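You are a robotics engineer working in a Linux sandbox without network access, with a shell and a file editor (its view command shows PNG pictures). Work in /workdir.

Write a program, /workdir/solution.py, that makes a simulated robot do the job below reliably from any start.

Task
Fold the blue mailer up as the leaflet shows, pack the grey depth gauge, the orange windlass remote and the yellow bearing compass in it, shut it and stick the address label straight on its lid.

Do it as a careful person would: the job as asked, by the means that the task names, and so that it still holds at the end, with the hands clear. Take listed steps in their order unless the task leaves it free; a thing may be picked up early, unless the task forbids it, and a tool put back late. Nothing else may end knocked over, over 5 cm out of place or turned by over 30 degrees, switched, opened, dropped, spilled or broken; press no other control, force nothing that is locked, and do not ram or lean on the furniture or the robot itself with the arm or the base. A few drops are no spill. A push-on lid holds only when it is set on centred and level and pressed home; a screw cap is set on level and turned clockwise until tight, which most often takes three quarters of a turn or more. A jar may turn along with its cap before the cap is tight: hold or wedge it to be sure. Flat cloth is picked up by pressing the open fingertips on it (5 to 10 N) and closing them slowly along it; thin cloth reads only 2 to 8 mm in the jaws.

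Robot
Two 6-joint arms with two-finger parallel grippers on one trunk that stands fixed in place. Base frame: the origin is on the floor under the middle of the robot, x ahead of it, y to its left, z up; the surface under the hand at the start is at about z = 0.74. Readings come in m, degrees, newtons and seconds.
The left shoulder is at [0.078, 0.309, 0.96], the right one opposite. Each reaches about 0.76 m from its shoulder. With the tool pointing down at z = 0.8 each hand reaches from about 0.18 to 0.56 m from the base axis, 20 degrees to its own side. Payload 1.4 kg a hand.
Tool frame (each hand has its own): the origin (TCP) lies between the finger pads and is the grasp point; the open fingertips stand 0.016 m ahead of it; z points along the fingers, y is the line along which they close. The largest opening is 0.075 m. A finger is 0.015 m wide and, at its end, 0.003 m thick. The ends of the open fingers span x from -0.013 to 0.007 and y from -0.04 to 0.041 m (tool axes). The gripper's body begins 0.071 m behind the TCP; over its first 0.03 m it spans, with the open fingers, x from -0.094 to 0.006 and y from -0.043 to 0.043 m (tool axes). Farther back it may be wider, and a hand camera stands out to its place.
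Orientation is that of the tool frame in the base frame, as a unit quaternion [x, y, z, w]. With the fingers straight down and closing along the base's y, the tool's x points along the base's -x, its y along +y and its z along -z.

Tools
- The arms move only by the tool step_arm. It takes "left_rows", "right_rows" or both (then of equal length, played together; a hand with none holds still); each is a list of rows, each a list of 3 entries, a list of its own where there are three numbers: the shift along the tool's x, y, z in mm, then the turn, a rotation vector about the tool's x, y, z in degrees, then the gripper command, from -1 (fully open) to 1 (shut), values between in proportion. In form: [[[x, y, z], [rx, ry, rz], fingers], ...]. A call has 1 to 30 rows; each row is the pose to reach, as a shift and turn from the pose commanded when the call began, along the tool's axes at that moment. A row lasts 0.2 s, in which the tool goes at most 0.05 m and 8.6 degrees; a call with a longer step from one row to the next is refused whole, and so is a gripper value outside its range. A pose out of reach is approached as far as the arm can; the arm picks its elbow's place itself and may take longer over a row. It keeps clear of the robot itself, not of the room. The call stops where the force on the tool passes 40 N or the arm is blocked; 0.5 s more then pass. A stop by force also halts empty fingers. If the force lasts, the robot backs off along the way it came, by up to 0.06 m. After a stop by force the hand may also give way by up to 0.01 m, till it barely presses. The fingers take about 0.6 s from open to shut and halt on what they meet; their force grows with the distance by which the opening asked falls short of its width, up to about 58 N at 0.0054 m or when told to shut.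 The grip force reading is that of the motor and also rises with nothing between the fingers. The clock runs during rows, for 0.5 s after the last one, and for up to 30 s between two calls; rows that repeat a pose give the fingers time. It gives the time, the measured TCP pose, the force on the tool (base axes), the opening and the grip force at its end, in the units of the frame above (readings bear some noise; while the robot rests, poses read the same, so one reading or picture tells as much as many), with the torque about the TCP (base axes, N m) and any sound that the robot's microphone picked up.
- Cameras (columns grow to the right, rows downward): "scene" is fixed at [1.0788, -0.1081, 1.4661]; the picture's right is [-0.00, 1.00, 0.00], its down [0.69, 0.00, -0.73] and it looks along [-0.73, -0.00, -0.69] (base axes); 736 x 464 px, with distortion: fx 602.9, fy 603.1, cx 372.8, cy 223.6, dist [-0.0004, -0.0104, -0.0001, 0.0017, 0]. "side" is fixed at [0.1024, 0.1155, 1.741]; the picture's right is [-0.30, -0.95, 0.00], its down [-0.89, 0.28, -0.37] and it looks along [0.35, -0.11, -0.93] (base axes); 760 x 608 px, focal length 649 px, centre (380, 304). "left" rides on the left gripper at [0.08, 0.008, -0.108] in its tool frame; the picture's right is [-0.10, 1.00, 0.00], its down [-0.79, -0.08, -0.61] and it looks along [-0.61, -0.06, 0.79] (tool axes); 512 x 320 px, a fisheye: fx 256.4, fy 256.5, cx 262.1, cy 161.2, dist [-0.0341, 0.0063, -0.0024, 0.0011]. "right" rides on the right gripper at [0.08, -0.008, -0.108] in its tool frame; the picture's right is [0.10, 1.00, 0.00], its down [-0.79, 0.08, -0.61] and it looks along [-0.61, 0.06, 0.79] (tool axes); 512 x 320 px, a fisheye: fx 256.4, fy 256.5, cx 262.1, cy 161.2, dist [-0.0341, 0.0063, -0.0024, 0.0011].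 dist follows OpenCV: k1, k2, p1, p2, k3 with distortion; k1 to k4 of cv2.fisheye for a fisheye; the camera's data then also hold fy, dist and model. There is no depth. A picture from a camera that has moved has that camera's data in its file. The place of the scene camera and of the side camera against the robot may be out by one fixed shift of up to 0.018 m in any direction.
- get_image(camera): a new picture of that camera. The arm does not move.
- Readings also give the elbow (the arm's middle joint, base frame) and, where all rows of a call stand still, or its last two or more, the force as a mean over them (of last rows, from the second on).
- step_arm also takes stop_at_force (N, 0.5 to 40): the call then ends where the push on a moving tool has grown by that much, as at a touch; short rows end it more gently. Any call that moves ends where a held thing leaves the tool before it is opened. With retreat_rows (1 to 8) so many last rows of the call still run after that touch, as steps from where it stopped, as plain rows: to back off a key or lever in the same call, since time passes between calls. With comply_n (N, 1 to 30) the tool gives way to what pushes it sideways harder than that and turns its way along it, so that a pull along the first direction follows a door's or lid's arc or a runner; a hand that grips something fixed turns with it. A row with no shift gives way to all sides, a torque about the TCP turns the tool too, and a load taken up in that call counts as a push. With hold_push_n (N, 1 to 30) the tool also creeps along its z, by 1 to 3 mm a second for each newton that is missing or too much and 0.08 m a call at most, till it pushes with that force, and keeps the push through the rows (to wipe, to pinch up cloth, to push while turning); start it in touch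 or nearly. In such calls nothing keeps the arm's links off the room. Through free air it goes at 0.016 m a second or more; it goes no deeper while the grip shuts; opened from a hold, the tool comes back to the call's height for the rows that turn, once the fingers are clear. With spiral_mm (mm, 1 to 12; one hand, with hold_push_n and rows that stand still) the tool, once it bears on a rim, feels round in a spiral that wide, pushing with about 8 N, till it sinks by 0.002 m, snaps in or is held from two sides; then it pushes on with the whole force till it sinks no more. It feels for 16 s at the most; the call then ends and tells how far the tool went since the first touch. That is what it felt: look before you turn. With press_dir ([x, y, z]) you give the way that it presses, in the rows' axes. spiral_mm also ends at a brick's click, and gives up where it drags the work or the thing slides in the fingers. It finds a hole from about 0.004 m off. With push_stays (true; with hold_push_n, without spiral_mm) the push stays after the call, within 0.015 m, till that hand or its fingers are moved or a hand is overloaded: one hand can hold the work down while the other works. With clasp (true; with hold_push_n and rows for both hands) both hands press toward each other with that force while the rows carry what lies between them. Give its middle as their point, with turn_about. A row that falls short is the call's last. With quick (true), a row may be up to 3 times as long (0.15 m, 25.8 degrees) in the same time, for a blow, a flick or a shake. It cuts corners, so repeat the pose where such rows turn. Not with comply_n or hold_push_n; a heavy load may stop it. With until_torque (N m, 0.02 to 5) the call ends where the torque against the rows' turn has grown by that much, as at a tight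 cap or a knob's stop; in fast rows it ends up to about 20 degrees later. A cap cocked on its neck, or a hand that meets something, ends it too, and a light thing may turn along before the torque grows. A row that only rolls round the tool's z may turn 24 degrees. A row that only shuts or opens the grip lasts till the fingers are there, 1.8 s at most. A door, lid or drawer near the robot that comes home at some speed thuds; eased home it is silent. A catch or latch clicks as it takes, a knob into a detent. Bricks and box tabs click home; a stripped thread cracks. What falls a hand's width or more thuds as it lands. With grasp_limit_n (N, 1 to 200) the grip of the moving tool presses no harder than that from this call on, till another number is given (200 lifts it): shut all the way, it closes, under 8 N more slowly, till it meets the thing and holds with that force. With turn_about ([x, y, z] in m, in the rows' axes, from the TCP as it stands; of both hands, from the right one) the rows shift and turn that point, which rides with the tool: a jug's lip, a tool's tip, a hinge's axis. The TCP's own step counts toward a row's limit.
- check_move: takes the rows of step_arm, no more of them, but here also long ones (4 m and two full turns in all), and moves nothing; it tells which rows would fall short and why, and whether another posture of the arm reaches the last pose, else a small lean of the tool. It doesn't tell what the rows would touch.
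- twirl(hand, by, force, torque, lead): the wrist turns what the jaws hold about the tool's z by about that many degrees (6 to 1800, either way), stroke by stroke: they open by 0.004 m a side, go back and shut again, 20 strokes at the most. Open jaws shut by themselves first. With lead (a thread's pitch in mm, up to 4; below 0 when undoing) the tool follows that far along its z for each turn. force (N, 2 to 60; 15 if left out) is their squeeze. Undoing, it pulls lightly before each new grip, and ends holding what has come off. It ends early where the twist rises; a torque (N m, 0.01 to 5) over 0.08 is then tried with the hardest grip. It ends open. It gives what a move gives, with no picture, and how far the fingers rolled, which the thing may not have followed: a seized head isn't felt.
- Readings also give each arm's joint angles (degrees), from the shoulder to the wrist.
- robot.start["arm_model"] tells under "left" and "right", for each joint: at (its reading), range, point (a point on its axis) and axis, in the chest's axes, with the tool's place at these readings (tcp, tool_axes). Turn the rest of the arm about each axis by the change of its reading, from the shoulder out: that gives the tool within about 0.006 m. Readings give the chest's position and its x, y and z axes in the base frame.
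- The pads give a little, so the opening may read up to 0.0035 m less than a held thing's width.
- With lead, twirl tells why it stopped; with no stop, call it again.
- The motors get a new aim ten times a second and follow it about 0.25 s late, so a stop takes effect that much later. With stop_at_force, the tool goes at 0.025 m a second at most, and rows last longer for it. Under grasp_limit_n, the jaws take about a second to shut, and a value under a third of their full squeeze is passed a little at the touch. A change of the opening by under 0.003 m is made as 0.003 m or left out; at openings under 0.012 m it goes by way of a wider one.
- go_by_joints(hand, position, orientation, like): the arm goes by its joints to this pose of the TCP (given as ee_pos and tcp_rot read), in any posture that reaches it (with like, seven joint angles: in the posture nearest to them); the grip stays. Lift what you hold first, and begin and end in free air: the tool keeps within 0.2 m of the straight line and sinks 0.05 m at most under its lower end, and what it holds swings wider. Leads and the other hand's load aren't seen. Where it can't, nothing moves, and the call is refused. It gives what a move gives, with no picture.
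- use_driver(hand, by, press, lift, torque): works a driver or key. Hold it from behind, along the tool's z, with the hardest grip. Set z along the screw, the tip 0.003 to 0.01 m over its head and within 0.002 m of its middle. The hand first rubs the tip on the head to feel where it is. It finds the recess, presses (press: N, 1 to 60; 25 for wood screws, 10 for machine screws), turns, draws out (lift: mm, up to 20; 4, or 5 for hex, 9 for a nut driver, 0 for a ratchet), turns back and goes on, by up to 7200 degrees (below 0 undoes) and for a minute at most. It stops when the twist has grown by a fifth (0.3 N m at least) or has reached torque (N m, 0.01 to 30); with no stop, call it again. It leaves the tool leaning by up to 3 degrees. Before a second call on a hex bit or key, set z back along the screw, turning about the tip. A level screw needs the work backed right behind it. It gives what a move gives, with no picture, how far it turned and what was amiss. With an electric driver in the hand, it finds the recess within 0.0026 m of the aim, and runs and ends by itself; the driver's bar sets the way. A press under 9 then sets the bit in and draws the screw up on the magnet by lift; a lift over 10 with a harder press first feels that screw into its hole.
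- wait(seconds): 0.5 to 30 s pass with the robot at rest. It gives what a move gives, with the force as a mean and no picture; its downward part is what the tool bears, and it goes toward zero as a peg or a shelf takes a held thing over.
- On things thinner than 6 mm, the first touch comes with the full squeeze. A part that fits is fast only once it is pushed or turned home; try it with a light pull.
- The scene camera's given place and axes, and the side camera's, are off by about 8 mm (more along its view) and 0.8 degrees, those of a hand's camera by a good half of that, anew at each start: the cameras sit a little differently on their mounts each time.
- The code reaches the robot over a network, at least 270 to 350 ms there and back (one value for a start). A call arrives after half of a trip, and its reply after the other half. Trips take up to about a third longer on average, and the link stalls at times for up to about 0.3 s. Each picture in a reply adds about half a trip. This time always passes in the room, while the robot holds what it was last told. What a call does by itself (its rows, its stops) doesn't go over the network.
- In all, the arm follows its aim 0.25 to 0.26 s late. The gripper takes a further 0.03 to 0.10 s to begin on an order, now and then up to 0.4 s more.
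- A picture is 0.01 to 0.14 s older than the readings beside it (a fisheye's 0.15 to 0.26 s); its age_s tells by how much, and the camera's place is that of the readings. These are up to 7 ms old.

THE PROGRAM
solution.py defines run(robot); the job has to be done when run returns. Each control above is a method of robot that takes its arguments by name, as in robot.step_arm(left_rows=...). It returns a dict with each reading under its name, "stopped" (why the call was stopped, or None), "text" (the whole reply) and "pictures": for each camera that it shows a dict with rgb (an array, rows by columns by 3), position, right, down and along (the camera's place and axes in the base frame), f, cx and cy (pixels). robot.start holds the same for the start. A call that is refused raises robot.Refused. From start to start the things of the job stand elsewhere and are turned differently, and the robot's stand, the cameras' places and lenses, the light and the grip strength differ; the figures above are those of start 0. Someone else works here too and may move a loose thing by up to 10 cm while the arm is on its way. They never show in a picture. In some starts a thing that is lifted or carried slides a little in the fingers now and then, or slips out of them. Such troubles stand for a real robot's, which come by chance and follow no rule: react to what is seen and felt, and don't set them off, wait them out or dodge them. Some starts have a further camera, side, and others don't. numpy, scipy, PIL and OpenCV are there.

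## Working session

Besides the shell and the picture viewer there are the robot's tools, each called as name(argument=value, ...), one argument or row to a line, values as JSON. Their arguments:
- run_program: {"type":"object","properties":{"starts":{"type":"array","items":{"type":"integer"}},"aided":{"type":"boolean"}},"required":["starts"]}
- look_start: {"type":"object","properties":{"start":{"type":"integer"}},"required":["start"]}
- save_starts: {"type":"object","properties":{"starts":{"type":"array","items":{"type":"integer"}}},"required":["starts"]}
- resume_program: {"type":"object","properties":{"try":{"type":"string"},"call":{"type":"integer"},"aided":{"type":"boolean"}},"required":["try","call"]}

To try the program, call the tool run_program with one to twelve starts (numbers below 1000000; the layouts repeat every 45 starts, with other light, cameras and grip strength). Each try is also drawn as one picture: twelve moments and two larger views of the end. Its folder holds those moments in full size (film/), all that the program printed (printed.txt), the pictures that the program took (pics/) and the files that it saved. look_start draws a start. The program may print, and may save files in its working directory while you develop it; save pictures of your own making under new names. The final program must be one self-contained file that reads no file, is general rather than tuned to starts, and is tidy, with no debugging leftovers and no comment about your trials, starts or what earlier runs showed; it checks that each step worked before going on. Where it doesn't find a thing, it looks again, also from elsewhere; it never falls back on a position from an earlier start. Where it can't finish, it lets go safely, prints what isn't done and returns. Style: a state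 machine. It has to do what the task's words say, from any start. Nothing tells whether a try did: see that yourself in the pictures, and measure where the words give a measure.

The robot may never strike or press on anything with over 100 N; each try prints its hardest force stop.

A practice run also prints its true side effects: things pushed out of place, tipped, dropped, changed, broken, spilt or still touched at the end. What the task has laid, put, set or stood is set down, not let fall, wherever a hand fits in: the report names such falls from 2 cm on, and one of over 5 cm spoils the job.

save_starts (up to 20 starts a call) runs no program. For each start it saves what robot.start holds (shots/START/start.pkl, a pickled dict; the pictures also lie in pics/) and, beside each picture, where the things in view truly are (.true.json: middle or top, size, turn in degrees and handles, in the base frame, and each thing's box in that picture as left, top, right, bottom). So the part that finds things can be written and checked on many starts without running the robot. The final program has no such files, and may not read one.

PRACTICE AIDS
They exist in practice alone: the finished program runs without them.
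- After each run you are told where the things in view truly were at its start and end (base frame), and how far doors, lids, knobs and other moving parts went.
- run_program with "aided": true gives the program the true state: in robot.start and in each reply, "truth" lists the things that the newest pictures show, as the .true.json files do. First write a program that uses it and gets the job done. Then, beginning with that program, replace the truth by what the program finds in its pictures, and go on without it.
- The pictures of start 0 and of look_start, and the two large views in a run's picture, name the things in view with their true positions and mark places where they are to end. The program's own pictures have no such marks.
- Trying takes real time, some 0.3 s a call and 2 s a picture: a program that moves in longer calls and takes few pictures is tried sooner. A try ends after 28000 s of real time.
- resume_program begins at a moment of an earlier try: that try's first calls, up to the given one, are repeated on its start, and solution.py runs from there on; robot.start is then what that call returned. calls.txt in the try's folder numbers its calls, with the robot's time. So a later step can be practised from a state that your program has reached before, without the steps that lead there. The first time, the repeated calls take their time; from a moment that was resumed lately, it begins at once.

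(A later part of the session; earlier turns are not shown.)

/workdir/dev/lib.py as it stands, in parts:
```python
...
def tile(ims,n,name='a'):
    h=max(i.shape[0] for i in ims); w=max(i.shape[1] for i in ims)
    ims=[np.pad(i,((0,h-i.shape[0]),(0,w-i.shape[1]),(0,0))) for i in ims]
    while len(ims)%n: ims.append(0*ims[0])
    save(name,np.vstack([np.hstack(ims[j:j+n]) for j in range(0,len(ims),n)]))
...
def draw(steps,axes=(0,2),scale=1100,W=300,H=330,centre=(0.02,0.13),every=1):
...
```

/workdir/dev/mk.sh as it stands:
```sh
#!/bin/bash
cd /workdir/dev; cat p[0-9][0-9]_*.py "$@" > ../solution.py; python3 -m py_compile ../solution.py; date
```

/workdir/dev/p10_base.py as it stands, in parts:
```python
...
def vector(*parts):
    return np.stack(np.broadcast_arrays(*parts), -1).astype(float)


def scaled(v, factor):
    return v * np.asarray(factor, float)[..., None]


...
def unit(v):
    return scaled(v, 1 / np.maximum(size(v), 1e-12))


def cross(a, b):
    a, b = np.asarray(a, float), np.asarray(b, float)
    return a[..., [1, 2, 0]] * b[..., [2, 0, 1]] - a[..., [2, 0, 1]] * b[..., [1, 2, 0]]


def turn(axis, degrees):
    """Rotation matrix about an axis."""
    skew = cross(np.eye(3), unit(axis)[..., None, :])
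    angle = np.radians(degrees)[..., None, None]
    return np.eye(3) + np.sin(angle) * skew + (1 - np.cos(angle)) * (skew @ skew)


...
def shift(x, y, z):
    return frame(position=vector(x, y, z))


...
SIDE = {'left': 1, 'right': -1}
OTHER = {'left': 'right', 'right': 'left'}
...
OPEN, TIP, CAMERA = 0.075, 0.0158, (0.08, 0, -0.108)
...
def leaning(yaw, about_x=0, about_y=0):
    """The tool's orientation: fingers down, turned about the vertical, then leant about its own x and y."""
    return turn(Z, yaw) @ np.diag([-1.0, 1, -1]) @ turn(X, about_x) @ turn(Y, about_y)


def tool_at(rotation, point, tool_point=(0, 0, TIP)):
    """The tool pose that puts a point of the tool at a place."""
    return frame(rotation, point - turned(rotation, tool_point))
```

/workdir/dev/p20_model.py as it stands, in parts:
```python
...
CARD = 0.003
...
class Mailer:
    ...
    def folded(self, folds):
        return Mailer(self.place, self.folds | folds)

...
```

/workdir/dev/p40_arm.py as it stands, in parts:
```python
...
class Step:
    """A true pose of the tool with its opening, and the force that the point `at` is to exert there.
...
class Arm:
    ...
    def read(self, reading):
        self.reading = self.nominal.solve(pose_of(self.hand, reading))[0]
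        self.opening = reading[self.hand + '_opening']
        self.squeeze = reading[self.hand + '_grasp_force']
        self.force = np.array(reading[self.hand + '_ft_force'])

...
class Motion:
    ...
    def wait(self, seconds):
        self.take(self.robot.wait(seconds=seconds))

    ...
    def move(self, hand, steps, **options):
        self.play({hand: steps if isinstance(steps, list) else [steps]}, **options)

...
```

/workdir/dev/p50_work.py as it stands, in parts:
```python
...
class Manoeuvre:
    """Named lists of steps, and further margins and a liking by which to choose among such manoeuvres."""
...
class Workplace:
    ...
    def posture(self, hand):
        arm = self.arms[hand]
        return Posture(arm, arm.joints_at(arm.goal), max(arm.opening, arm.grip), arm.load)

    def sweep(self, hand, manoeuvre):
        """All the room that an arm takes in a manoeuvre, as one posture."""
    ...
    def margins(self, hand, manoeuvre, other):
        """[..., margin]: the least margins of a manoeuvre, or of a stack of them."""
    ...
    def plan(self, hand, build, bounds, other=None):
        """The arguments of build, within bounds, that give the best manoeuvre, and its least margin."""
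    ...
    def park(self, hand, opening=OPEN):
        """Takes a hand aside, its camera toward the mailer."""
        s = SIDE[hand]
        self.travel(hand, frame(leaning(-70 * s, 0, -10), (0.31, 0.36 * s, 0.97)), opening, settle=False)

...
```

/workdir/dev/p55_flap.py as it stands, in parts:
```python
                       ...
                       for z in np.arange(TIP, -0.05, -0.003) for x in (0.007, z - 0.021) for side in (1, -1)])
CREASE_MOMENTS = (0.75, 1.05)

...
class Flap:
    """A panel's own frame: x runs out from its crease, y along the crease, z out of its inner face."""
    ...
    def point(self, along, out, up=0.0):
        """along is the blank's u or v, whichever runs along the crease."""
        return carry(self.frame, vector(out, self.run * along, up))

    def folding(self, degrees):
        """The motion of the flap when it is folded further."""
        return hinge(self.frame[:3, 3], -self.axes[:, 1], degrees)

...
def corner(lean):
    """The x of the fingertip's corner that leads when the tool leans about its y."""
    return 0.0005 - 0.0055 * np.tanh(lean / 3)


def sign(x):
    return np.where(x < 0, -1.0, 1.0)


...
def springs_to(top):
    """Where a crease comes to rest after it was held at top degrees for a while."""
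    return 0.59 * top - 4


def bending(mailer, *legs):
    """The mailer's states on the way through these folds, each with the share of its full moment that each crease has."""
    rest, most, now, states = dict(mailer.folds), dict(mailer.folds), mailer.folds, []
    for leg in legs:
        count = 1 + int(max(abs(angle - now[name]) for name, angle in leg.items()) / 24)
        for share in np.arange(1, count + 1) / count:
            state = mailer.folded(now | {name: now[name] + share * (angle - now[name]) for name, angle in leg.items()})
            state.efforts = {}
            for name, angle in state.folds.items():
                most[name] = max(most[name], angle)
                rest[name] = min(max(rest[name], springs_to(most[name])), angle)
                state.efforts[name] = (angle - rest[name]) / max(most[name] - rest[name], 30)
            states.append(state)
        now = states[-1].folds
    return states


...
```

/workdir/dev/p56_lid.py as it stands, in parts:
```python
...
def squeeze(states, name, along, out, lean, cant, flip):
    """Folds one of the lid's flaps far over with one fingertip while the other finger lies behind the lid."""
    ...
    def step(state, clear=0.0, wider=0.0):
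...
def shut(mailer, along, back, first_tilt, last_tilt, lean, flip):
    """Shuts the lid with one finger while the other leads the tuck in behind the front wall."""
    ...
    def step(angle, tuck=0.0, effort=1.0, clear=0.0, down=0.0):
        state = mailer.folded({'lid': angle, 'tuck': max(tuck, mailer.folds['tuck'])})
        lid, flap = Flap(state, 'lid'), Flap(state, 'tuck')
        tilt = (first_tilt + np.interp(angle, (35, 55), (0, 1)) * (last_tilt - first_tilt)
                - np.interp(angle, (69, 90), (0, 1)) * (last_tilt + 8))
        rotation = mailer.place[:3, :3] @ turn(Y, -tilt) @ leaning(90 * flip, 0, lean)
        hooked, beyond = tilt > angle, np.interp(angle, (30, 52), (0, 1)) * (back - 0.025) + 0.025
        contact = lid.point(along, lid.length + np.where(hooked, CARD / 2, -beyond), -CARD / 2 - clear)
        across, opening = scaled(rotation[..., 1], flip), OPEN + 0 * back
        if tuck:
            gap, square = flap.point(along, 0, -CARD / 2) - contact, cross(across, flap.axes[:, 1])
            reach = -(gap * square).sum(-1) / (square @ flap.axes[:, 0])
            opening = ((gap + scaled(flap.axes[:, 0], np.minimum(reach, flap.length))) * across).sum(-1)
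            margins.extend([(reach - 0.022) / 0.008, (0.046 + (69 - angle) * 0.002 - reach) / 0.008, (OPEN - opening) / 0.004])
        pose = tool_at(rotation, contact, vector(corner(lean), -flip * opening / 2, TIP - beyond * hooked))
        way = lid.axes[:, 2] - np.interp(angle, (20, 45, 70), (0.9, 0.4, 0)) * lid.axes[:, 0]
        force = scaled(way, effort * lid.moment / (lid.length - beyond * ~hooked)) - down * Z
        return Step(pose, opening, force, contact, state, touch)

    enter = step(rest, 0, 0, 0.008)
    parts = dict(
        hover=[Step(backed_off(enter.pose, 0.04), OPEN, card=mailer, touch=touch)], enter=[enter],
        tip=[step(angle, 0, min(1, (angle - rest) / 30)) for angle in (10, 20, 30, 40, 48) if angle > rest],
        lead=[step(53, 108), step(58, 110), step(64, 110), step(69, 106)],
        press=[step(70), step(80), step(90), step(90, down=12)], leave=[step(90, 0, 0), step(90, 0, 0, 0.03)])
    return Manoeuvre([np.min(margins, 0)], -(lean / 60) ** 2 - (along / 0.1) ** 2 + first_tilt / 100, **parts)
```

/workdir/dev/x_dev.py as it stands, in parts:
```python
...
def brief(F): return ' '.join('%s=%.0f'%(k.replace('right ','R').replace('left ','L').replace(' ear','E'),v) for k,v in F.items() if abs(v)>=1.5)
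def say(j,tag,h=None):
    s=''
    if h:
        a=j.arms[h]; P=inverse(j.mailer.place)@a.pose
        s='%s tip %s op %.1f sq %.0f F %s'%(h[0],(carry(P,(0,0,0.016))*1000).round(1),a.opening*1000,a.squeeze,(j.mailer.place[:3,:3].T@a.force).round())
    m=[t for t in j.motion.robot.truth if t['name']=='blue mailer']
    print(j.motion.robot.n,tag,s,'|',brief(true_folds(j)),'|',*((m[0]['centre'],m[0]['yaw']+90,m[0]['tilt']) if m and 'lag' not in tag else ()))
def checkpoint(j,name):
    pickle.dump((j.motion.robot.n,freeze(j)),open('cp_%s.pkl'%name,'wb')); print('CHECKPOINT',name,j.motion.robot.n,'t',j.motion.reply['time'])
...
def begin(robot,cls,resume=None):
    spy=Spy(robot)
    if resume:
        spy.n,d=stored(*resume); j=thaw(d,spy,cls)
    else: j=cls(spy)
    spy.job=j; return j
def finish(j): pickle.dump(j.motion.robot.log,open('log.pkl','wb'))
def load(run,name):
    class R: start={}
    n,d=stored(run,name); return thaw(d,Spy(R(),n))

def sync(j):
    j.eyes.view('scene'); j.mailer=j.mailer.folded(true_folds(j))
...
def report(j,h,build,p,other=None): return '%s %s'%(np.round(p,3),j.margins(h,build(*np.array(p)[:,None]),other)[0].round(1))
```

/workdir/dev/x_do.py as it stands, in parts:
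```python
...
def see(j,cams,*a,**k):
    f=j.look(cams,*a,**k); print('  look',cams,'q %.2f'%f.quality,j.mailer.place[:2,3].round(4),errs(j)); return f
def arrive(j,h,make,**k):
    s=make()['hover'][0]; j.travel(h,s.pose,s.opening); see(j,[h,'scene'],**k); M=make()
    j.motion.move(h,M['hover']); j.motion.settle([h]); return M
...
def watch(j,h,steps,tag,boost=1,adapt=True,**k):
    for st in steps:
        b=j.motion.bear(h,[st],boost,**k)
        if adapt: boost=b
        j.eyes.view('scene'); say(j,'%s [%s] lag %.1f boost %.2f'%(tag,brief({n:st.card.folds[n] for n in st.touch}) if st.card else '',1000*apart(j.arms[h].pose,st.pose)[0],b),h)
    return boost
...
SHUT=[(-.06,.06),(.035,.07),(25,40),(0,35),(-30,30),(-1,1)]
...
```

View /workdir/v/a.png

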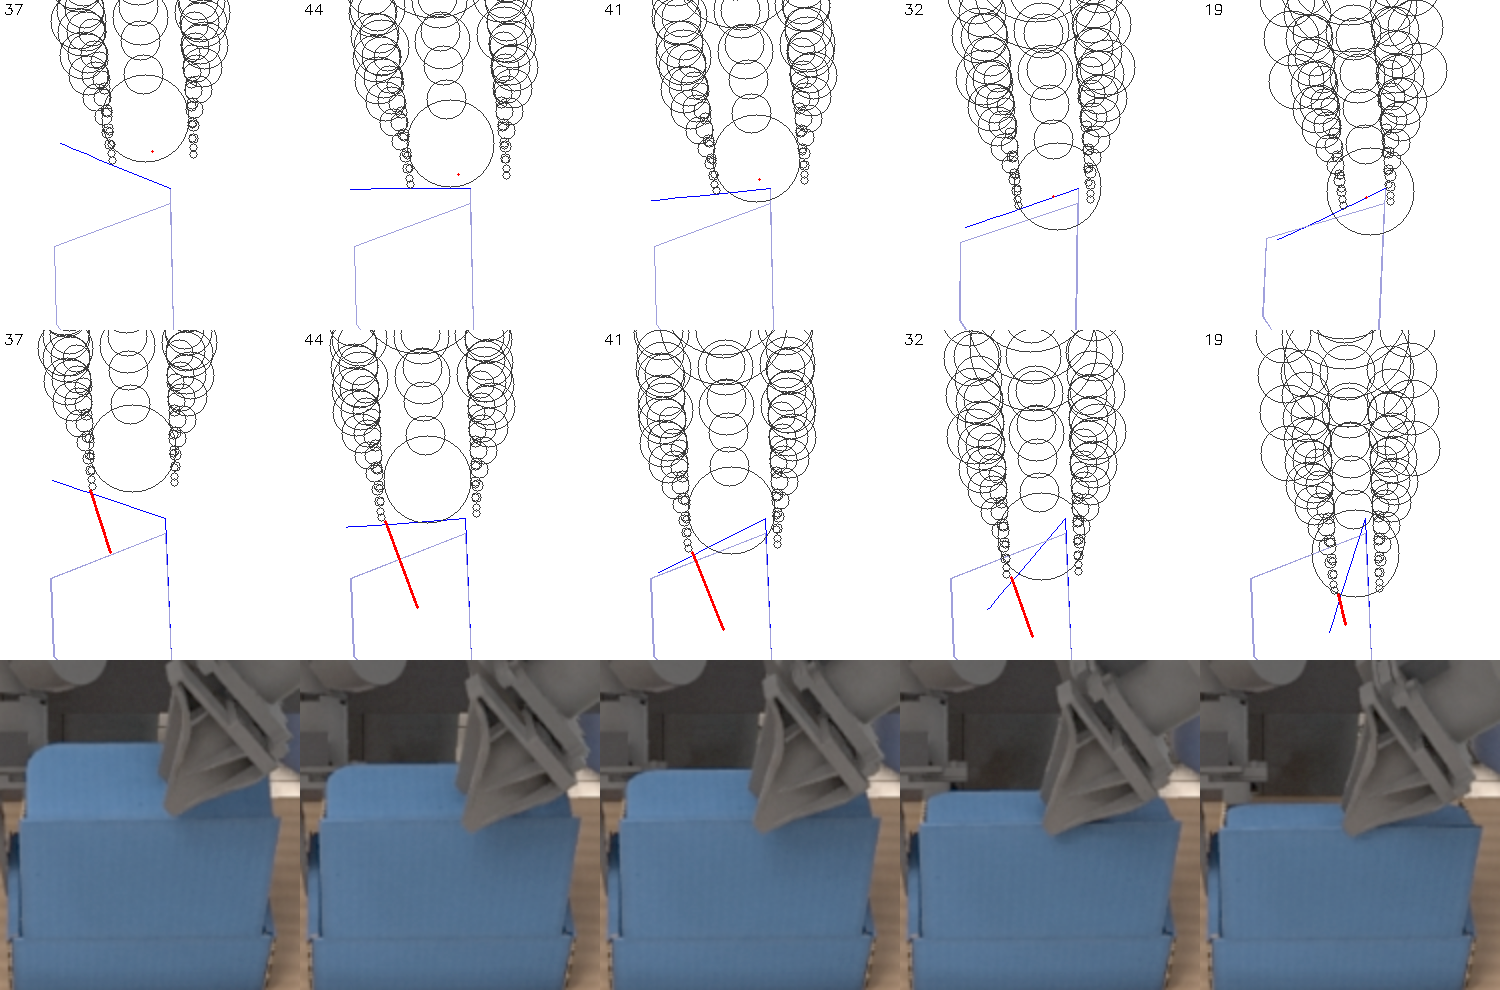

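```bash
cd /workdir/dev; python - <<'E'
s=open('p56_lid.py').read()
old=s[s.index("        if tuck:\n"):s.index("    enter = step(rest, 0, 0, 0.008)")]
new='''        lever, moment = lid.length - beyond * ~hooked, effort * lid.moment
        tucking, second = 0 * contact, contact
        if tuck:
            gap, square = flap.point(along, 0, -CARD / 2) - contact, cross(across, flap.axes[:, 1])
            reach = -(gap * square).sum(-1) / (square @ flap.axes[:, 0])
            second = flap.point(along, np.minimum(reach, flap.length), -CARD / 2)
            opening = ((second - contact) * across).sum(-1)
            margins.extend([(reach - 0.022) / 0.008, (0.046 + (69 - angle) * 0.002 - reach) / 0.008, (OPEN - opening) / 0.004])
            push = flap.moment * min(1, (tuck - mailer.folds['tuck']) / (0.7 * mailer.folds['tuck'])) / np.clip(reach, 0.02, 0.06)
            tucking, moment = scaled(flap.axes[:, 2], push), moment - push * (reach + lid.length * math.cos(math.radians(tuck)))
        pose = tool_at(rotation, contact, vector(corner(lean), -flip * opening / 2, TIP - beyond * hooked))
        way = lid.axes[:, 2] - np.interp(angle, (20, 45, 70), (0.7, 0.3, 0)) * lid.axes[:, 0]
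        force = scaled(way, moment / lever) - down * Z
        return Step(pose, opening, force + tucking, contact, state, touch, None, cross(second - contact, tucking))

'''
s=s.replace(old,new)
s+='''

def ridge_hold(states, side, along, lean, flip, opening=0.05, press=16):
    """Holds the mailer down with both fingertips on top of a side wall, out of the way of the lid."""
    flip, touch = sign(flip), [side + part for part in (' outer', ' top', ' inner', ' front ear', ' back ear')]
    rotation = turn(X, -SIDE[side] * lean) @ leaning(90 * flip)
    ridge = vector(along, SIDE[side] * 0.101, 0.0705)
    pose = states[0].place @ tool_at(rotation, ridge, vector(corner(lean * flip * SIDE[side]), 0, TIP))
    return Manoeuvre(
        liking=-(lean / 90) ** 2 - (along / 0.06) ** 2,
        hover=[Step(shift(0, 0, 0.02) @ pose, opening, card=states[0])],
        land=[Step(pose, opening), Step(pose, opening, -press * Z)],
        stay=[Step(pose, opening, -press * Z, card=state, touch=touch) for state in states],
        leave=[Step(pose, opening), Step(shift(0, 0, 0.025) @ pose, opening, card=states[-1])])
'''
open('p56_lid.py','w').write(s)
s=open('x_do.py').read()
s+='''
RIDGE=[(-.025,.025),(0,60),(-1,1)]
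def do_shut2(j,h,side):
    o=OTHER[h]; build=lambda *p:shut(j.mailer,*p)
    p,s=j.plan(h,build,SHUT)
    hold=lambda *p:ridge_hold([j.mailer.folded({'lid':a}) for a in (0,30,60,90)],side,*p)
    ph,s=j.plan(o,hold,RIDGE,j.sweep(h,build(*p))); print('  ridge',report(j,o,hold,ph,j.sweep(h,build(*p))))
    H=arrive(j,o,lambda:hold(*ph)); j.motion.move(o,H['land'],speed=0.008); say(j,'ridge',o)
    p,s=j.plan(h,build,SHUT,j.posture(o)); print('  shut',report(j,h,build,p,j.posture(o)))
    M=arrive(j,h,lambda:build(*p),folds={'tuck':3,'lid':3})
    j.motion.move(h,M['enter'],speed=0.012)
    for part in('tip','lead','press'): watch(j,h,M[part],part,1,False,speed=0.008,slips=3); say(j,part,o)
    j.motion.wait(5); watch(j,h,M['leave'],'leave',1,False,speed=0.008,slips=3); j.mailer=M['leave'][-1].card
    j.motion.move(o,H['leave']); j.motion.wait(5); see(j,[h,'scene'],0.004,1.5,folds={'lid':8}); say(j,'shut')
'''
open('x_do.py','w').write(s)
E
cat > t21.py <<'E'
from lib import *
exec(open('x_do.py').read())
j=load('054','tuck2'); print(j.mailer.place[:3,3],brief(j.mailer.folds))
h,o,side='left','right','right'
build=lambda *p:shut(j.mailer,*p)
p,s=j.plan(h,build,SHUT); print(report(j,h,build,p))
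hold=lambda *p:ridge_hold([j.mailer.folded({'lid':a}) for a in (0,30,60,90)],side,*p)
ims=[]
for fl in(-1,1):
    ph,s=j.plan(o,hold,RIDGE[:2]+[(fl,fl)],j.sweep(h,build(*p))); print('  ridge',report(j,o,hold,ph,j.sweep(h,build(*p))))
    ims+=draw(hold(*ph)['stay'][1:2],(1,2),centre=(-.1,.12))
    ims+=draw(hold(*ph)['stay'][1:2],(1,2),scale=6000,centre=(-.1,.07))
M=build(*p)
tile(ims+draw(M['tip']+M['lead']+M['press']),6)
for s in M['lead']: print(s.force,s.opening)
E
python t21.py
```

```text
[0.401 0.032 0.74 ] front=90 back=89 lid=3 tuck=70 LfrontE=90 LbackE=90 Louter=90 Ltop=77 Linner=103 Lwing=95 RfrontE=90 RbackE=89 Router=89 Rtop=84 Rinner=96 Rwing=90
[-0.003  0.037 32.668 28.125 -3.834 -0.067] [2.2 2.  2.  2.  2.  0.9 1.5]
  ridge [-0.025 60.    -1.   ] [0.6 2.  0.6 2.  2.  2. ]
  ridge [ 0.001 60.     1.   ] [ 3.1  2.  -0.8  2.   2.   0.3]
[ 1.804  0.016 -2.625] 0.05577353889489055
[ 2.504  0.022 -2.838] 0.048585604530627186
[ 3.119  0.027 -2.828] 0.04480127154104301
[ 3.198  0.028 -2.537] 0.04511370776545943
```

View /workdir/v/a.png

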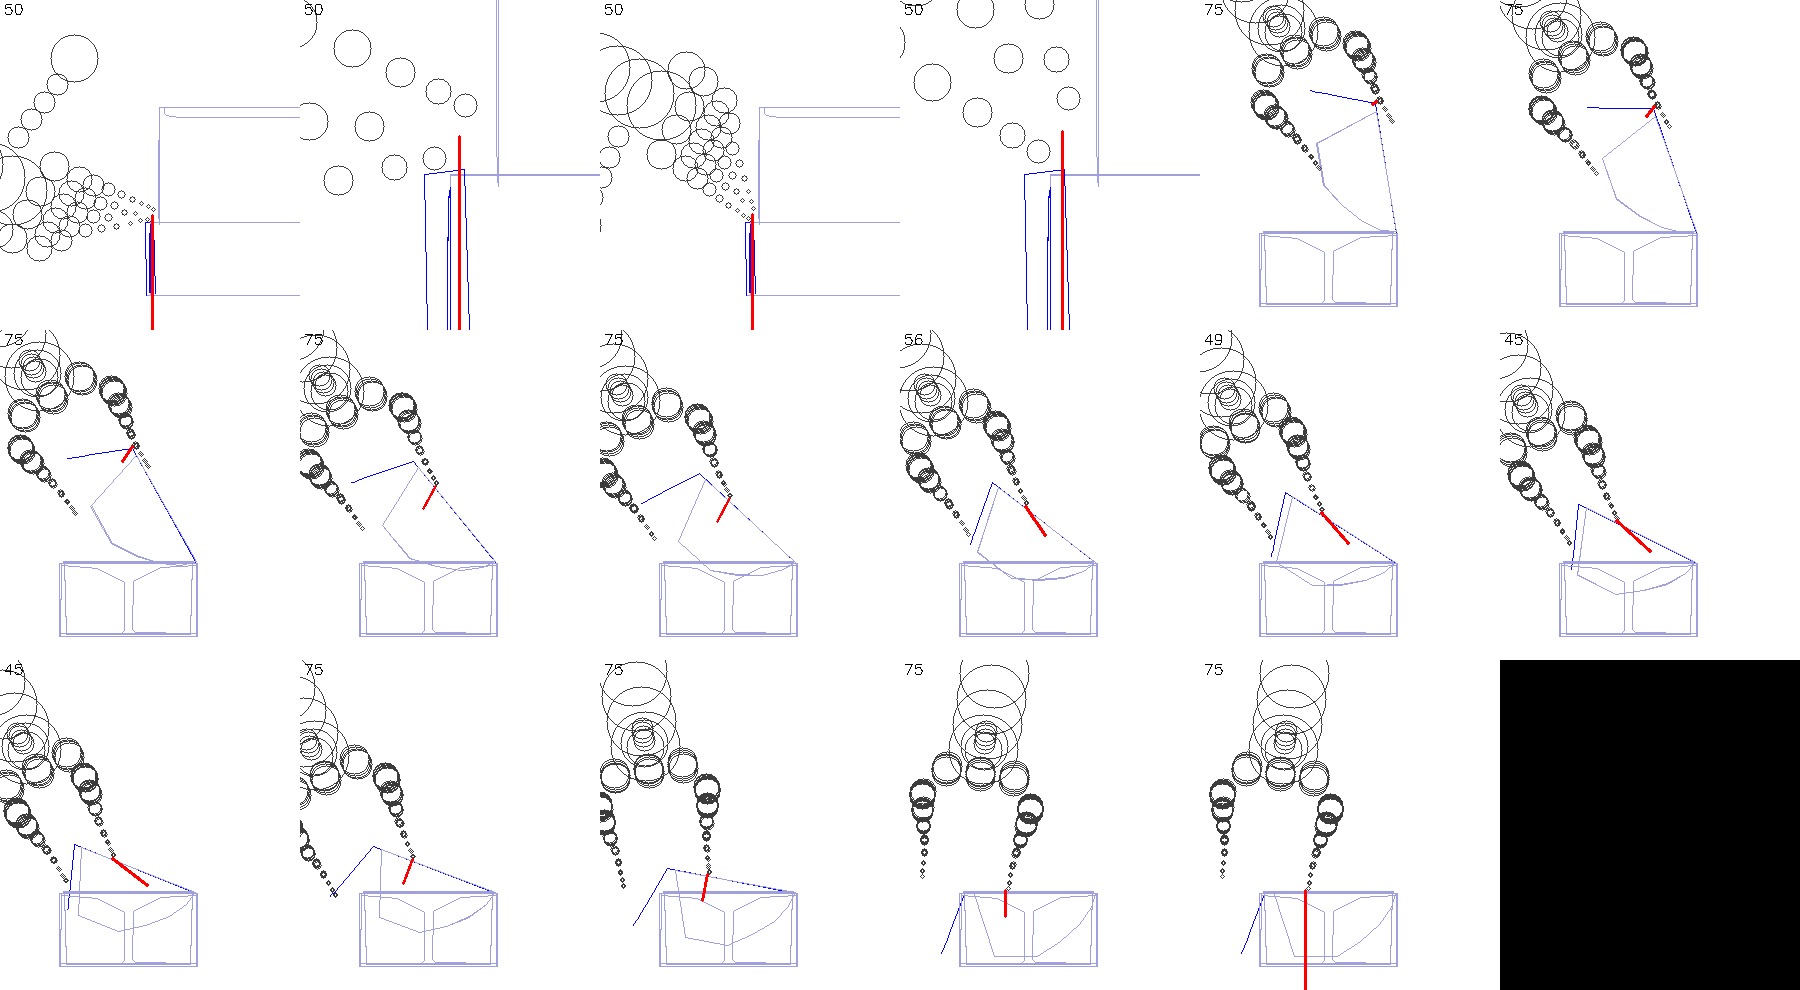

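```bash
cd /workdir/dev; sed -i 's/^RIDGE=.*/RIDGE=[(-.025,.025),(0,52),(-1,1)]/; s/^SHUT=.*/SHUT=[(.01,.06),(.035,.07),(25,40),(0,35),(-30,30),(-1,1)]/' x_do.py
cat > e33.py <<'E'
def run(robot):
    j=begin(robot,Workplace,('054','tuck2'))
    try:
        j.park('left')
        do_shut2(j,'left','right'); checkpoint(j,'shut'); j.park('right'); j.park('left'); j.motion.wait(20); sync(j); say(j,'end')
    finally: finish(j)
E
./mk.sh x_dev.py x_do.py e33.py
```

```text
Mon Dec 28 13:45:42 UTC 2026
```

resume_program(
  try="054_start14",
  call=669,
  aided=true,
)

```text
start 14: the program ran to its end; ended at 1549 s after 54 calls; force stops 0; side effects: none; picture: runs/055_start14/film.png
truly, at the start (base frame, m): blue mailer middle [0.394, -0.033, 0.741], turned -76.0 degrees; grey depth gauge middle [0.628, 0.269, 0.758], turned -97.0 degrees; blue mailer inside top [0.397, -0.032, 0.743], turned -76.0 degrees; orange windlass remote middle [0.538, 0.275, 0.758], turned -90.0 degrees; yellow bearing compass middle [0.454, 0.281, 0.758], turned -94.0 degrees; address label middle [0.533, -0.335, 0.815], turned -53.0 degrees; blue mailer front wall middle [0.302, -0.057, 0.741], turned to 0.0 degrees (shut 90.0, open 0.0); blue mailer right front ear middle [0.334, -0.18, 0.741], turned to -0.0 degrees (shut 90.0, open 0.0); blue mailer right outer wall middle [0.427, -0.166, 0.741], turned to 0.0 degrees (shut 90.0, open 0.0); blue mailer right wall top middle [0.436, -0.202, 0.741], turned to 0.0 degrees (shut 90.0, open 0.0); blue mailer right inner wall middle [0.445, -0.237, 0.741], turned to 0.0 degrees (shut 90.0, open 0.0); blue mailer left front ear middle [0.271, 0.067, 0.741], turned to -0.0 degrees (shut 90.0, open 0.0); blue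 mailer right back ear middle [0.516, -0.134, 0.741], turned to 0.0 degrees (shut 90.0, open 0.0); blue mailer back wall middle [0.486, -0.01, 0.741], turned to -0.0 degrees (shut 90.0, open 0.0); blue mailer left outer wall middle [0.36, 0.099, 0.741], turned to 0.0 degrees (shut 90.0, open 0.0); blue mailer left wall top middle [0.351, 0.135, 0.741], turned to 0.0 degrees (shut 90.0, open 0.0)
truly, at the end (base frame, m): blue mailer middle [0.366, 0.037, 0.741], turned -88.0 degrees; grey depth gauge middle [0.378, 0.088, 0.752], turned -176.0 degrees; orange windlass remote middle [0.368, 0.032, 0.752], turned -178.0 degrees; address label middle [0.533, -0.335, 0.815], turned -53.0 degrees; blue mailer left lid wing middle [0.393, 0.129, 0.866], turned to 93.3 degrees (shut 90.0, open 0.0); blue mailer left wall top middle [0.362, 0.137, 0.809], turned to 75.2 degrees (shut 90.0, open 0.0); blue mailer left outer wall middle [0.362, 0.14, 0.775], turned to 89.8 degrees (shut 90.0, open 0.0); blue mailer left inner wall middle [0.362, 0.133, 0.777], turned to 104.0 degrees (shut 90.0, open 0.0); label feeder middle [0.563, -0.313, 0.777], turned -53.0 degrees; blue mailer tuck flap middle [0.387, 0.038, 0.937], turned to 64.4 degrees (shut 90.0, open 0.0); instrument board middle [0.543, 0.275, 0.744], turned -94.0 degrees; blue mailer right lid wing middle [0.4, -0.053, 0.866], turned to 92.0 degrees (shut 90.0, open 0.0); blue mailer right wall top middle [0.37, -0.063, 0.809], turned to 82.0 degrees (shut 90.0, open 0.0); blue mailer lid middle [0.422, 0.039, 0.868], turned to 7.1 degrees (shut 90.0, open 0.0); blue mailer right outer wall middle [0.37, -0.066, 0.775], turned to 89.6 degrees (shut 90.0, open 0.0); blue mailer right inner wall middle [0.37, -0.059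, 0.776], turned to 97.3 degrees (shut 90.0, open 0.0)
truly, parts that move: blue mailer front wall turns from 90 (shut) to 0 (open) degrees: 0 at the start, 0 to 89.5 on the way, 89.5 at the end; blue mailer right front ear turns from 90 (shut) to 0 (open) degrees: -0 at the start, -0 to 89.6 on the way, 89.6 at the end; blue mailer right outer wall turns from 90 (shut) to 0 (open) degrees: 0 at the start, 0 to 89.7 on the way, 89.6 at the end; blue mailer right wall top turns from 90 (shut) to 0 (open) degrees: 0 at the start, 0 to 83.8 on the way, 82 at the end; blue mailer right inner wall turns from 90 (shut) to 0 (open) degrees: 0 at the start, 0 to 97.3 on the way, 97.3 at the end; blue mailer left front ear turns from 90 (shut) to 0 (open) degrees: -0 at the start, -0 to 89.6 on the way, 89.6 at the end; blue mailer right back ear turns from 90 (shut) to 0 (open) degrees: 0 at the start, 0 to 89.6 on the way, 89.5 at the end; blue mailer back wall turns from 90 (shut) to 0 (open) degrees: -0 at the start, -0 to 91.2 on the way, 91 at the end
14.0 boost 0.95 l tip [ -8.    4.2 106.6] op 58.1 sq 1 F [-0. -1.  2.] | lid=19 RfrontE=90 Router=90 Rinner=97 tuck=75 Rtop=82 Lwing=93 Rwing=92 back=91 Ltop=75 |
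700 lead [lid=64 tuck=110] lag 18.6 boost 0.97 l tip [ -7.5   3.5 105.5] op 55.9 sq 5 F [ 1. -1.  4.] | lid=19 RfrontE=90 Router=90 Rinner=97 tuck=77 Rtop=82 Lwing=93 back=91 Rwing=92 Ltop=75 |
702 lead [lid=69 tuck=106] lag 24.0 boost 0.80 l tip [ -5.7   3.7 103.2] op 55.9 sq 5 F [-0. -0.  5.] | lid=19 RfrontE=90 Router=90 Rinner=97 tuck=82 Rtop=82 Lwing=93 back=91 Rwing=92 Ltop=75 |
702 lead r tip [ -49.6 -130.9    6.9] op 49.8 sq 0 F [-1.  1.  1.] | lid=19 RfrontE=90 Router=90 Rinner=97 tuck=82 Rtop=82 Lwing=93 back=91 Rwing=92 Ltop=75 | [0.387, 0.032, 0.741] 2.0 0
704 press [lid=70 tuck=71] lag 17.4 boost 1.43 l tip [-22.3   0.5  95.8] op 74.9 sq 1 F [ 3. -0.  4.] | lid=23 RfrontE=90 Router=90 Rinner=97 tuck=83 Rtop=82 Lwing=93 back=91 Rwing=92 front=90 |
706 press [lid=80 tuck=71] lag 27.8 boost 2.01 l tip [-19.6   1.6 100.9] op 74.9 sq 1 F [0. 1. 8.] | lid=15 RfrontE=90 Router=90 Rinner=97 tuck=83 Rtop=82 Lwing=93 back=91 Rwing=92 Ltop=75 |
708 press [lid=90 tuck=71] lag 40.2 boost 2.20 l tip [-13.2   1.4 107.1] op 74.9 sq 0 F [-0.  2. 12.] | lid=6 RfrontE=90 Router=90 Rinner=97 tuck=83 Rtop=82 Lwing=93 Rwing=92 back=91 Ltop=75 |
710 press [lid=90 tuck=71] lag 36.7 boost 1.35 l tip [-15.3   1.3 104.1] op 74.9 sq 0 F [-1.  1. 24.] | lid=6 RfrontE=90 Router=90 Rinner=97 tuck=83 Rtop=82 Lwing=93 Rwing=92 back=91 Ltop=75 |
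710 press r tip [ -49.5 -131.     6.8] op 49.8 sq 0 F [-0.  1.  1.] | lid=6 RfrontE=90 Router=90 Rinner=97 tuck=83 Rtop=82 Lwing=93 Rwing=92 back=91 Ltop=75 | [0.382, 0.031, 0.742] 2.0 0
713 leave [lid=90 tuck=71] lag 41.5 boost 1.00 l tip [-12.1   1.7 107.9] op 74.9 sq 0 F [-0.  1. 11.] | lid=7 RfrontE=90 Router=90 Rinner=97 tuck=83 Rtop=82 Lwing=93 Rwing=92 back=91 Ltop=75 |
715 leave [lid=90 tuck=71] lag 16.3 boost 1.00 l tip [-27.8   4.1 117.4] op 74.9 sq 1 F [-0.  0.  1.] | lid=8 Router=90 RfrontE=90 Rinner=97 tuck=73 Rtop=82 Lwing=93 Rwing=92 back=91 Ltop=75 |
  look ['left', 'scene'] q 0.41 [0.357 0.033] right wing 90/92 lid 86/8 right top 84/82 tuck 71/73 right inner 96/97 left wing 95/93 back 88/91
719 shut  | Rwing=92 lid=8 Rtop=82 tuck=73 Router=90 Rinner=97 Lwing=93 back=91 Ltop=75 front=90 | [0.367, 0.036, 0.741] 2.0 0
CHECKPOINT shut 719 t 1516.3
723 end  | Lwing=93 Ltop=75 Louter=90 LfrontE=90 Linner=104 LbackE=90 tuck=64 Rwing=92 | [0.366, 0.037, 0.741] 2.0 0
```

```bash
cd /workdir; head -22 runs/055_start14/printed.txt | cut -c1-230
```

```text
  ridge [-0.025 52.    -0.654] [ 0.7  2.  -0.4  2.   2.   2. ]
  look ['right', 'scene'] q 0.75 [0.4   0.031] right wing 90/92
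679 ridge r tip [ -49.3 -130.9    7.2] op 49.8 sq 0 F [ 1.  0. -0.] | RfrontE=90 Router=90 Rinner=97 Rtop=82 RbackE=90 front=90 Rwing=92 back=89 tuck=70 | [0.41, 0.032, 0.741] 1.0 0
  shut [ 0.012  0.051 32.22  16.498 -9.759 -0.294] [2.8 2.  1.5 2.  2.  0.9 1.5]
  look ['left', 'scene'] q 0.78 [0.399 0.032] right inner 96/97 lid 4/1 right top 84/82 left wing 95/94 right wing 90/92
686 tip [lid=10 tuck=71] lag 1.5 boost 1.00 l tip [ 28.9   1.8 147.9] op 74.5 sq 0 F [ 2. -2. -0.] | tuck=70 RfrontE=90 lid=5 Router=90 Rinner=97 Rtop=82 Lwing=94 Rwing=92 back=91 Ltop=75 |
688 tip [lid=20 tuck=71] lag 3.2 boost 1.19 l tip [  9.4   0.9 145.9] op 74.9 sq 1 F [ 2. -1.  2.] | tuck=70 RfrontE=90 lid=11 Router=90 Rinner=97 Rtop=82 Lwing=94 Rwing=92 Ltop=75 back=91 |
690 tip [lid=30 tuck=71] lag 6.2 boost 1.26 l tip [ -9.2  -0.4 140.7] op 74.9 sq 1 F [2. 1. 0.] | tuck=70 RfrontE=90 lid=16 Router=90 Rinner=97 Rtop=82 Lwing=93 Rwing=92 Ltop=75 back=91 |
692 tip [lid=40 tuck=71] lag 3.9 boost 0.99 l tip [-21.9   2.5 117.5] op 74.9 sq 2 F [ 2. -0.  1.] | tuck=70 RfrontE=90 lid=25 Router=90 Rinner=97 Rtop=82 Lwing=93 Rwing=92 front=90 Ltop=75 |
694 tip [lid=48 tuck=71] lag 6.9 boost 1.16 l tip [-19.4   3.1 111.1] op 74.9 sq 2 F [ 2. -1.  1.] | lid=23 RfrontE=90 tuck=70 Router=90 Rinner=97 Rtop=82 Lwing=93 Rwing=92 front=90 Ltop=75 |
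694 tip r tip [ -49.7 -130.9    6.9] op 49.8 sq 0 F [-1. -1.  1.] | lid=23 RfrontE=90 tuck=70 Router=90 Rinner=97 Rtop=82 Lwing=93 Rwing=92 front=90 Ltop=75 | [0.392, 0.032, 0.741] 1.0 0
696 lead [lid=53 tuck=108] lag 10.1 boost 1.06 l tip [-10.9   4.4 107.2] op 65.0 sq 1 F [-0.  0.  2.] | lid=19 RfrontE=90 Router=90 Rinner=97 tuck=74 Rtop=82 Lwing=93 Rwing=92 back=91 Ltop=75 |
698 lead [lid=58 tuck=110] lag 14.0 boost 0.95 l tip [ -8.    4.2 106.6] op 58.1 sq 1 F [-0. -1.  2.] | lid=19 RfrontE=90 Router=90 Rinner=97 tuck=75 Rtop=82 Lwing=93 Rwing=92 back=91 Ltop=75 |
700 lead [lid=64 tuck=110] lag 18.6 boost 0.97 l tip [ -7.5   3.5 105.5] op 55.9 sq 5 F [ 1. -1.  4.] | lid=19 RfrontE=90 Router=90 Rinner=97 tuck=77 Rtop=82 Lwing=93 back=91 Rwing=92 Ltop=75 |
702 lead [lid=69 tuck=106] lag 24.0 boost 0.80 l tip [ -5.7   3.7 103.2] op 55.9 sq 5 F [-0. -0.  5.] | lid=19 RfrontE=90 Router=90 Rinner=97 tuck=82 Rtop=82 Lwing=93 back=91 Rwing=92 Ltop=75 |
702 lead r tip [ -49.6 -130.9    6.9] op 49.8 sq 0 F [-1.  1.  1.] | lid=19 RfrontE=90 Router=90 Rinner=97 tuck=82 Rtop=82 Lwing=93 back=91 Rwing=92 Ltop=75 | [0.387, 0.032, 0.741] 2.0 0
704 press [lid=70 tuck=71] lag 17.4 boost 1.43 l tip [-22.3   0.5  95.8] op 74.9 sq 1 F [ 3. -0.  4.] | lid=23 RfrontE=90 Router=90 Rinner=97 tuck=83 Rtop=82 Lwing=93 back=91 Rwing=92 front=90 |
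706 press [lid=80 tuck=71] lag 27.8 boost 2.01 l tip [-19.6   1.6 100.9] op 74.9 sq 1 F [0. 1. 8.] | lid=15 RfrontE=90 Router=90 Rinner=97 tuck=83 Rtop=82 Lwing=93 back=91 Rwing=92 Ltop=75 |
708 press [lid=90 tuck=71] lag 40.2 boost 2.20 l tip [-13.2   1.4 107.1] op 74.9 sq 0 F [-0.  2. 12.] | lid=6 RfrontE=90 Router=90 Rinner=97 tuck=83 Rtop=82 Lwing=93 Rwing=92 back=91 Ltop=75 |
710 press [lid=90 tuck=71] lag 36.7 boost 1.35 l tip [-15.3   1.3 104.1] op 74.9 sq 0 F [-1.  1. 24.] | lid=6 RfrontE=90 Router=90 Rinner=97 tuck=83 Rtop=82 Lwing=93 Rwing=92 back=91 Ltop=75 |
710 press r tip [ -49.5 -131.     6.8] op 49.8 sq 0 F [-0.  1.  1.] | lid=6 RfrontE=90 Router=90 Rinner=97 tuck=83 Rtop=82 Lwing=93 Rwing=92 back=91 Ltop=75 | [0.382, 0.031, 0.742] 2.0 0
713 leave [lid=90 tuck=71] lag 41.5 boost 1.00 l tip [-12.1   1.7 107.9] op 74.9 sq 0 F [-0.  1. 11.] | lid=7 RfrontE=90 Router=90 Rinner=97 tuck=83 Rtop=82 Lwing=93 Rwing=92 back=91 Ltop=75 |
```

```bash
cd /workdir/dev; python - <<'E'
s=open('p55_flap.py').read()
s=s.replace("CREASE_MOMENTS = (0.75, 1.05)","CREASE_MOMENTS = (0.6, 1.1)")
s=s.replace("state.efforts[name] = (angle - rest[name]) / max(most[name] - rest[name], 30)","state.efforts[name] = (angle - rest[name]) / 42")
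open('p55_flap.py','w').write(s)
s=open('p56_lid.py').read()
s+='''

def clamp(mailer, top, along, out, lean, flip):
    """Folds the tuck flat on the lid between the jaws, and turns the lid by that grip."""
    fold = bending(mailer, {'tuck': 178})
    start = squeeze([mailer.folded({})] + fold + fold[-1:], 'tuck', along, out, lean, 0 * lean, flip)
    flat, lid = start['fold'][-1], Flap(mailer, 'lid')
    states = bending(flat.card, {'lid': top}, {'lid': springs_to(top)})

    def step(state, opening=2 * CARD, told=0, back=0.0):
        pose = lid.folding(state.folds['lid'] - mailer.folds['lid']) @ flat.pose @ shift(0, -sign(flip) * 0.0 * opening, -back)
        return Step(pose, opening, card=state, touch=flat.touch, told=told, moment=-state.efforts['lid'] * lid.moment * lid.axes[:, 1])

    last = states[-1].folded({'tuck': 105})
    back = bending(last, {'tuck': 178})[::-1] + [last]
    for state in back:
        state.efforts = {'tuck': (state.folds['tuck'] - 105) / 42}
    end = squeeze([last.folded({})] + back, 'tuck', along, out, lean, 0 * lean, flip)
    return Manoeuvre(start.margins, hover=start['hover'], enter=start['enter'], fold=start['fold'][:-1] + [step(flat.card)] * 2,
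                     turn=[step(state) for state in states], leave=end['fold'] + end['leave'])


def press_lid(mailer, along, back, yaw, tilt, lean, down=10):
    """Presses the lid shut with the shut fingers."""
    rotation = mailer.place[:3, :3] @ turn(Y, -tilt) @ leaning(yaw, 0, lean)

    def step(state, clear=0.0, effort=0.0, down=0.0):
        lid = Flap(state, 'lid')
        contact = lid.point(along, lid.length - back, -CARD / 2 - clear - 0.002)
        force = scaled(unit(lid.axes[:, 2] - Z), effort * lid.moment / (lid.length - back)) - down * Z
        return Step(tool_at(rotation, contact, vector(corner(lean), 0, TIP)), 0, force, contact, state, ['lid', 'tuck'])

    states = bending(mailer, {'lid': 66}, {'lid': 78}, {'lid': 90})
    return Manoeuvre(liking=-(lean / 60) ** 2 - (along / 0.1) ** 2 - (tilt / 60) ** 2,
                     hover=[step(mailer, 0.025)], enter=[step(mailer, 0.005)],
                     press=[step(state, 0, state.efforts['lid']) for state in states] + [step(states[-1], 0, 1, down)],
                     leave=[step(states[-1]), step(states[-1], 0.02), step(states[-1], 0.06)])
'''
open('p56_lid.py','w').write(s)
s=open('x_do.py').read()
s+='''
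CLAMP=[(-.06,.06),(.042,.048),(-65,65),(-1,1)]; PRESS=[(-.05,.05),(.012,.025),(-180,180),(-20,10),(-30,30)]
def do_clamp(j,h,top):
    build=lambda *p:clamp(j.mailer,top,*p)
    p,s=j.plan(h,build,CLAMP,j.posture(OTHER[h])); print('  clamp',report(j,h,build,p,j.posture(OTHER[h])))
    M=arrive(j,h,lambda:build(*p),folds={'tuck':3,'lid':3})
    j.motion.move(h,M['enter'],speed=0.012)
    watch(j,h,M['fold'],'fold',1,False,speed=0.008,slips=3)
    watch(j,h,M['turn'],'turn',1,False,speed=0.012,slips=3); j.motion.wait(3)
    watch(j,h,M['leave'],'leave',1,False,speed=0.012,slips=3); j.mailer=M['leave'][-1].card
    see(j,[h,'scene'],0.004,1.5,folds={'lid':8,'tuck':8}); say(j,'clamped')
def do_press(j,h):
    build=lambda *p:press_lid(j.mailer,*p)
    p,s=j.plan(h,build,PRESS,j.posture(OTHER[h])); print('  press',report(j,h,build,p,j.posture(OTHER[h])))
    M=arrive(j,h,lambda:build(*p),folds={'tuck':3,'lid':3})
    j.motion.move(h,M['enter'],speed=0.012)
    watch(j,h,M['press'],'press',1,False,speed=0.008); j.motion.wait(10)
    watch(j,h,M['leave'],'leave',1,False,speed=0.008); j.mailer=M['leave'][-1].card; sync(j); say(j,'pressed')
'''
open('x_do.py','w').write(s)
E
cat > t21.py <<'E'
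from lib import *
exec(open('x_do.py').read())
j=load('054','tuck2'); print(j.mailer.place[:3,3],brief(j.mailer.folds))
h,o,side='left','right','right'
for top in (80,70,60):
    build=lambda *p:clamp(j.mailer,top,*p)
    p,s=j.plan(h,build,CLAMP); print(top,report(j,h,build,p))
M=build(*p); ims=draw(M.steps)
j.mailer=M['leave'][-1].card
build=lambda *p:press_lid(j.mailer,*p)
p,s=j.plan(h,build,PRESS); print(top,report(j,h,build,p))
tile([cv2.resize(i,None,fx=.7,fy=.7,interpolation=cv2.INTER_AREA) for i in ims+draw(build(*p)['press'])],8)
E
python t21.py
```

```text
[0.401 0.032 0.74 ] front=90 back=89 lid=3 tuck=70 LfrontE=90 LbackE=90 Louter=90 Ltop=77 Linner=103 Lwing=95 RfrontE=90 RbackE=89 Router=89 Rtop=84 Rinner=96 Rwing=90
80 [-0.06   0.046 22.71   0.145] [-0.5 -3.  -3.  -3.  -3.  -3.   1.2]
70 [ 0.022  0.042 21.529 -0.547] [1.4 2.  2.  1.2 2.  2.  1.9]
60 [ 0.039  0.044 24.121 -0.63 ] [1.7 2.  2.  2.  2.  2.  1.6]
60 [-0.001  0.025 65.795  3.893  0.848] [1.6 2.  2.  2.  2.  2. ]
```

View /workdir/v/a.png

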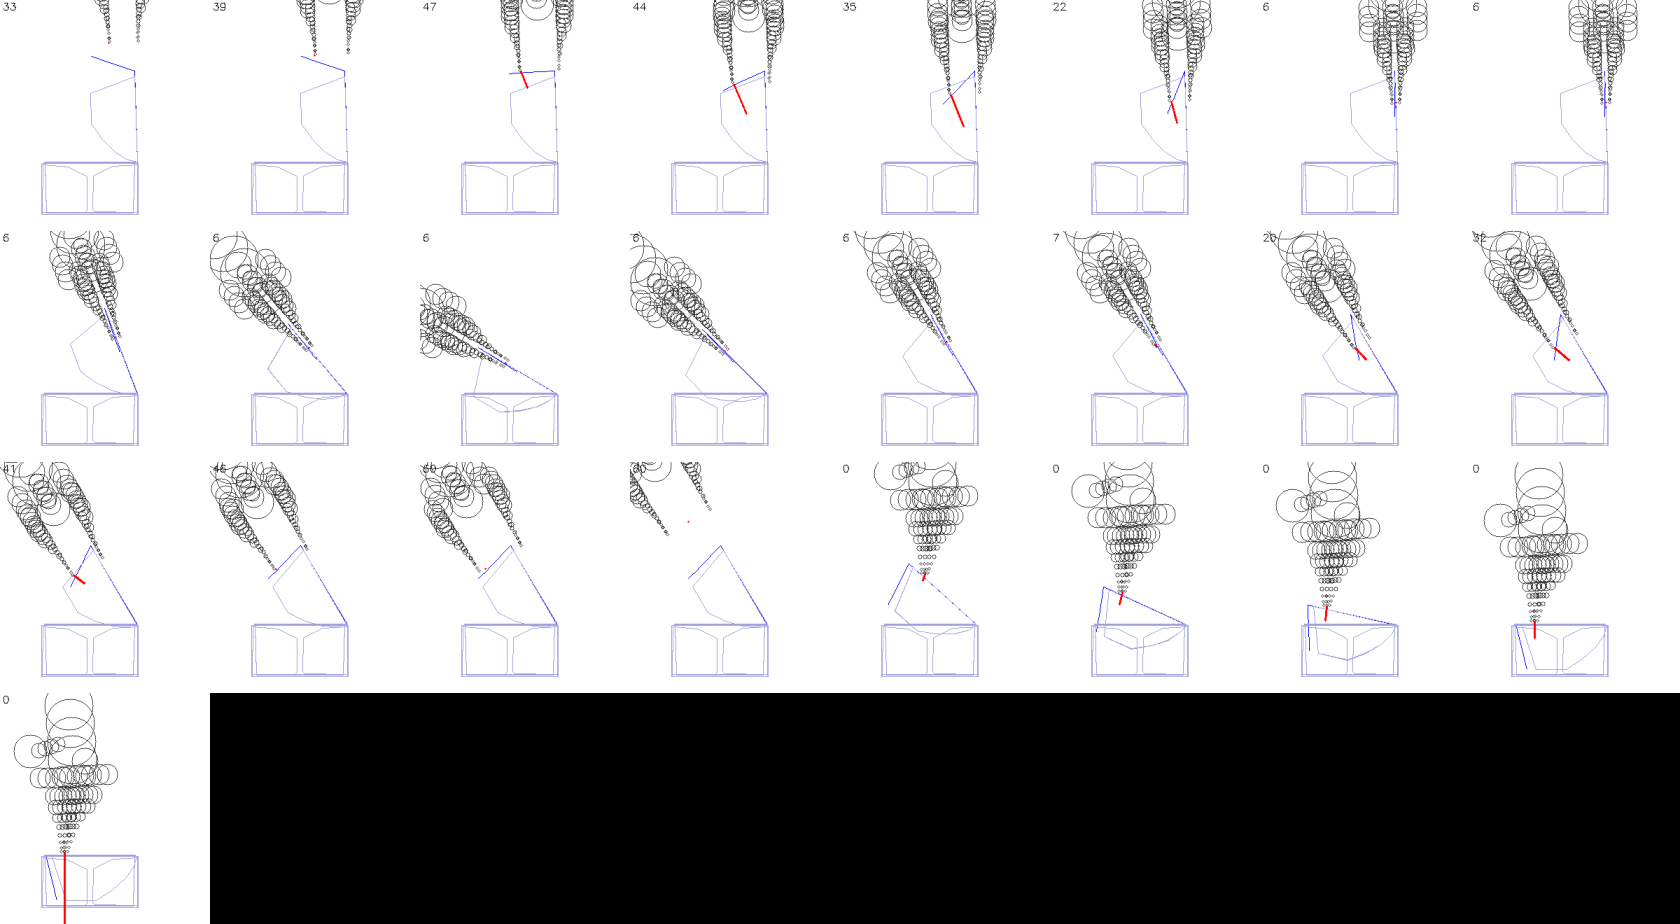

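```bash
cd /workdir/dev; cat > e34.py <<'E'
def run(robot):
    j=begin(robot,Workplace,('054','tuck2'))
    try:
        j.park('left')
        do_clamp(j,'left',70); checkpoint(j,'clamped'); do_press(j,'left'); j.park('left'); j.motion.wait(20); sync(j); say(j,'end'); checkpoint(j,'shut')
    finally: finish(j)
E
sed -i "s/^def brief(F).*/def brief(F): return ' '.join('%s=%.0f'%(k.replace('right ','R').replace('left ','L').replace(' ear','E'),v) for k,v in F.items() if abs(v)>=1.5 and (k in ('lid','tuck') or not 88.5<v<91.5) and not(QUIET and k.split()[-1] in('top','inner')))\nQUIET=True/" x_dev.py
./mk.sh x_dev.py x_do.py e34.py
```

```text
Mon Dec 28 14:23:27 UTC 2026
```

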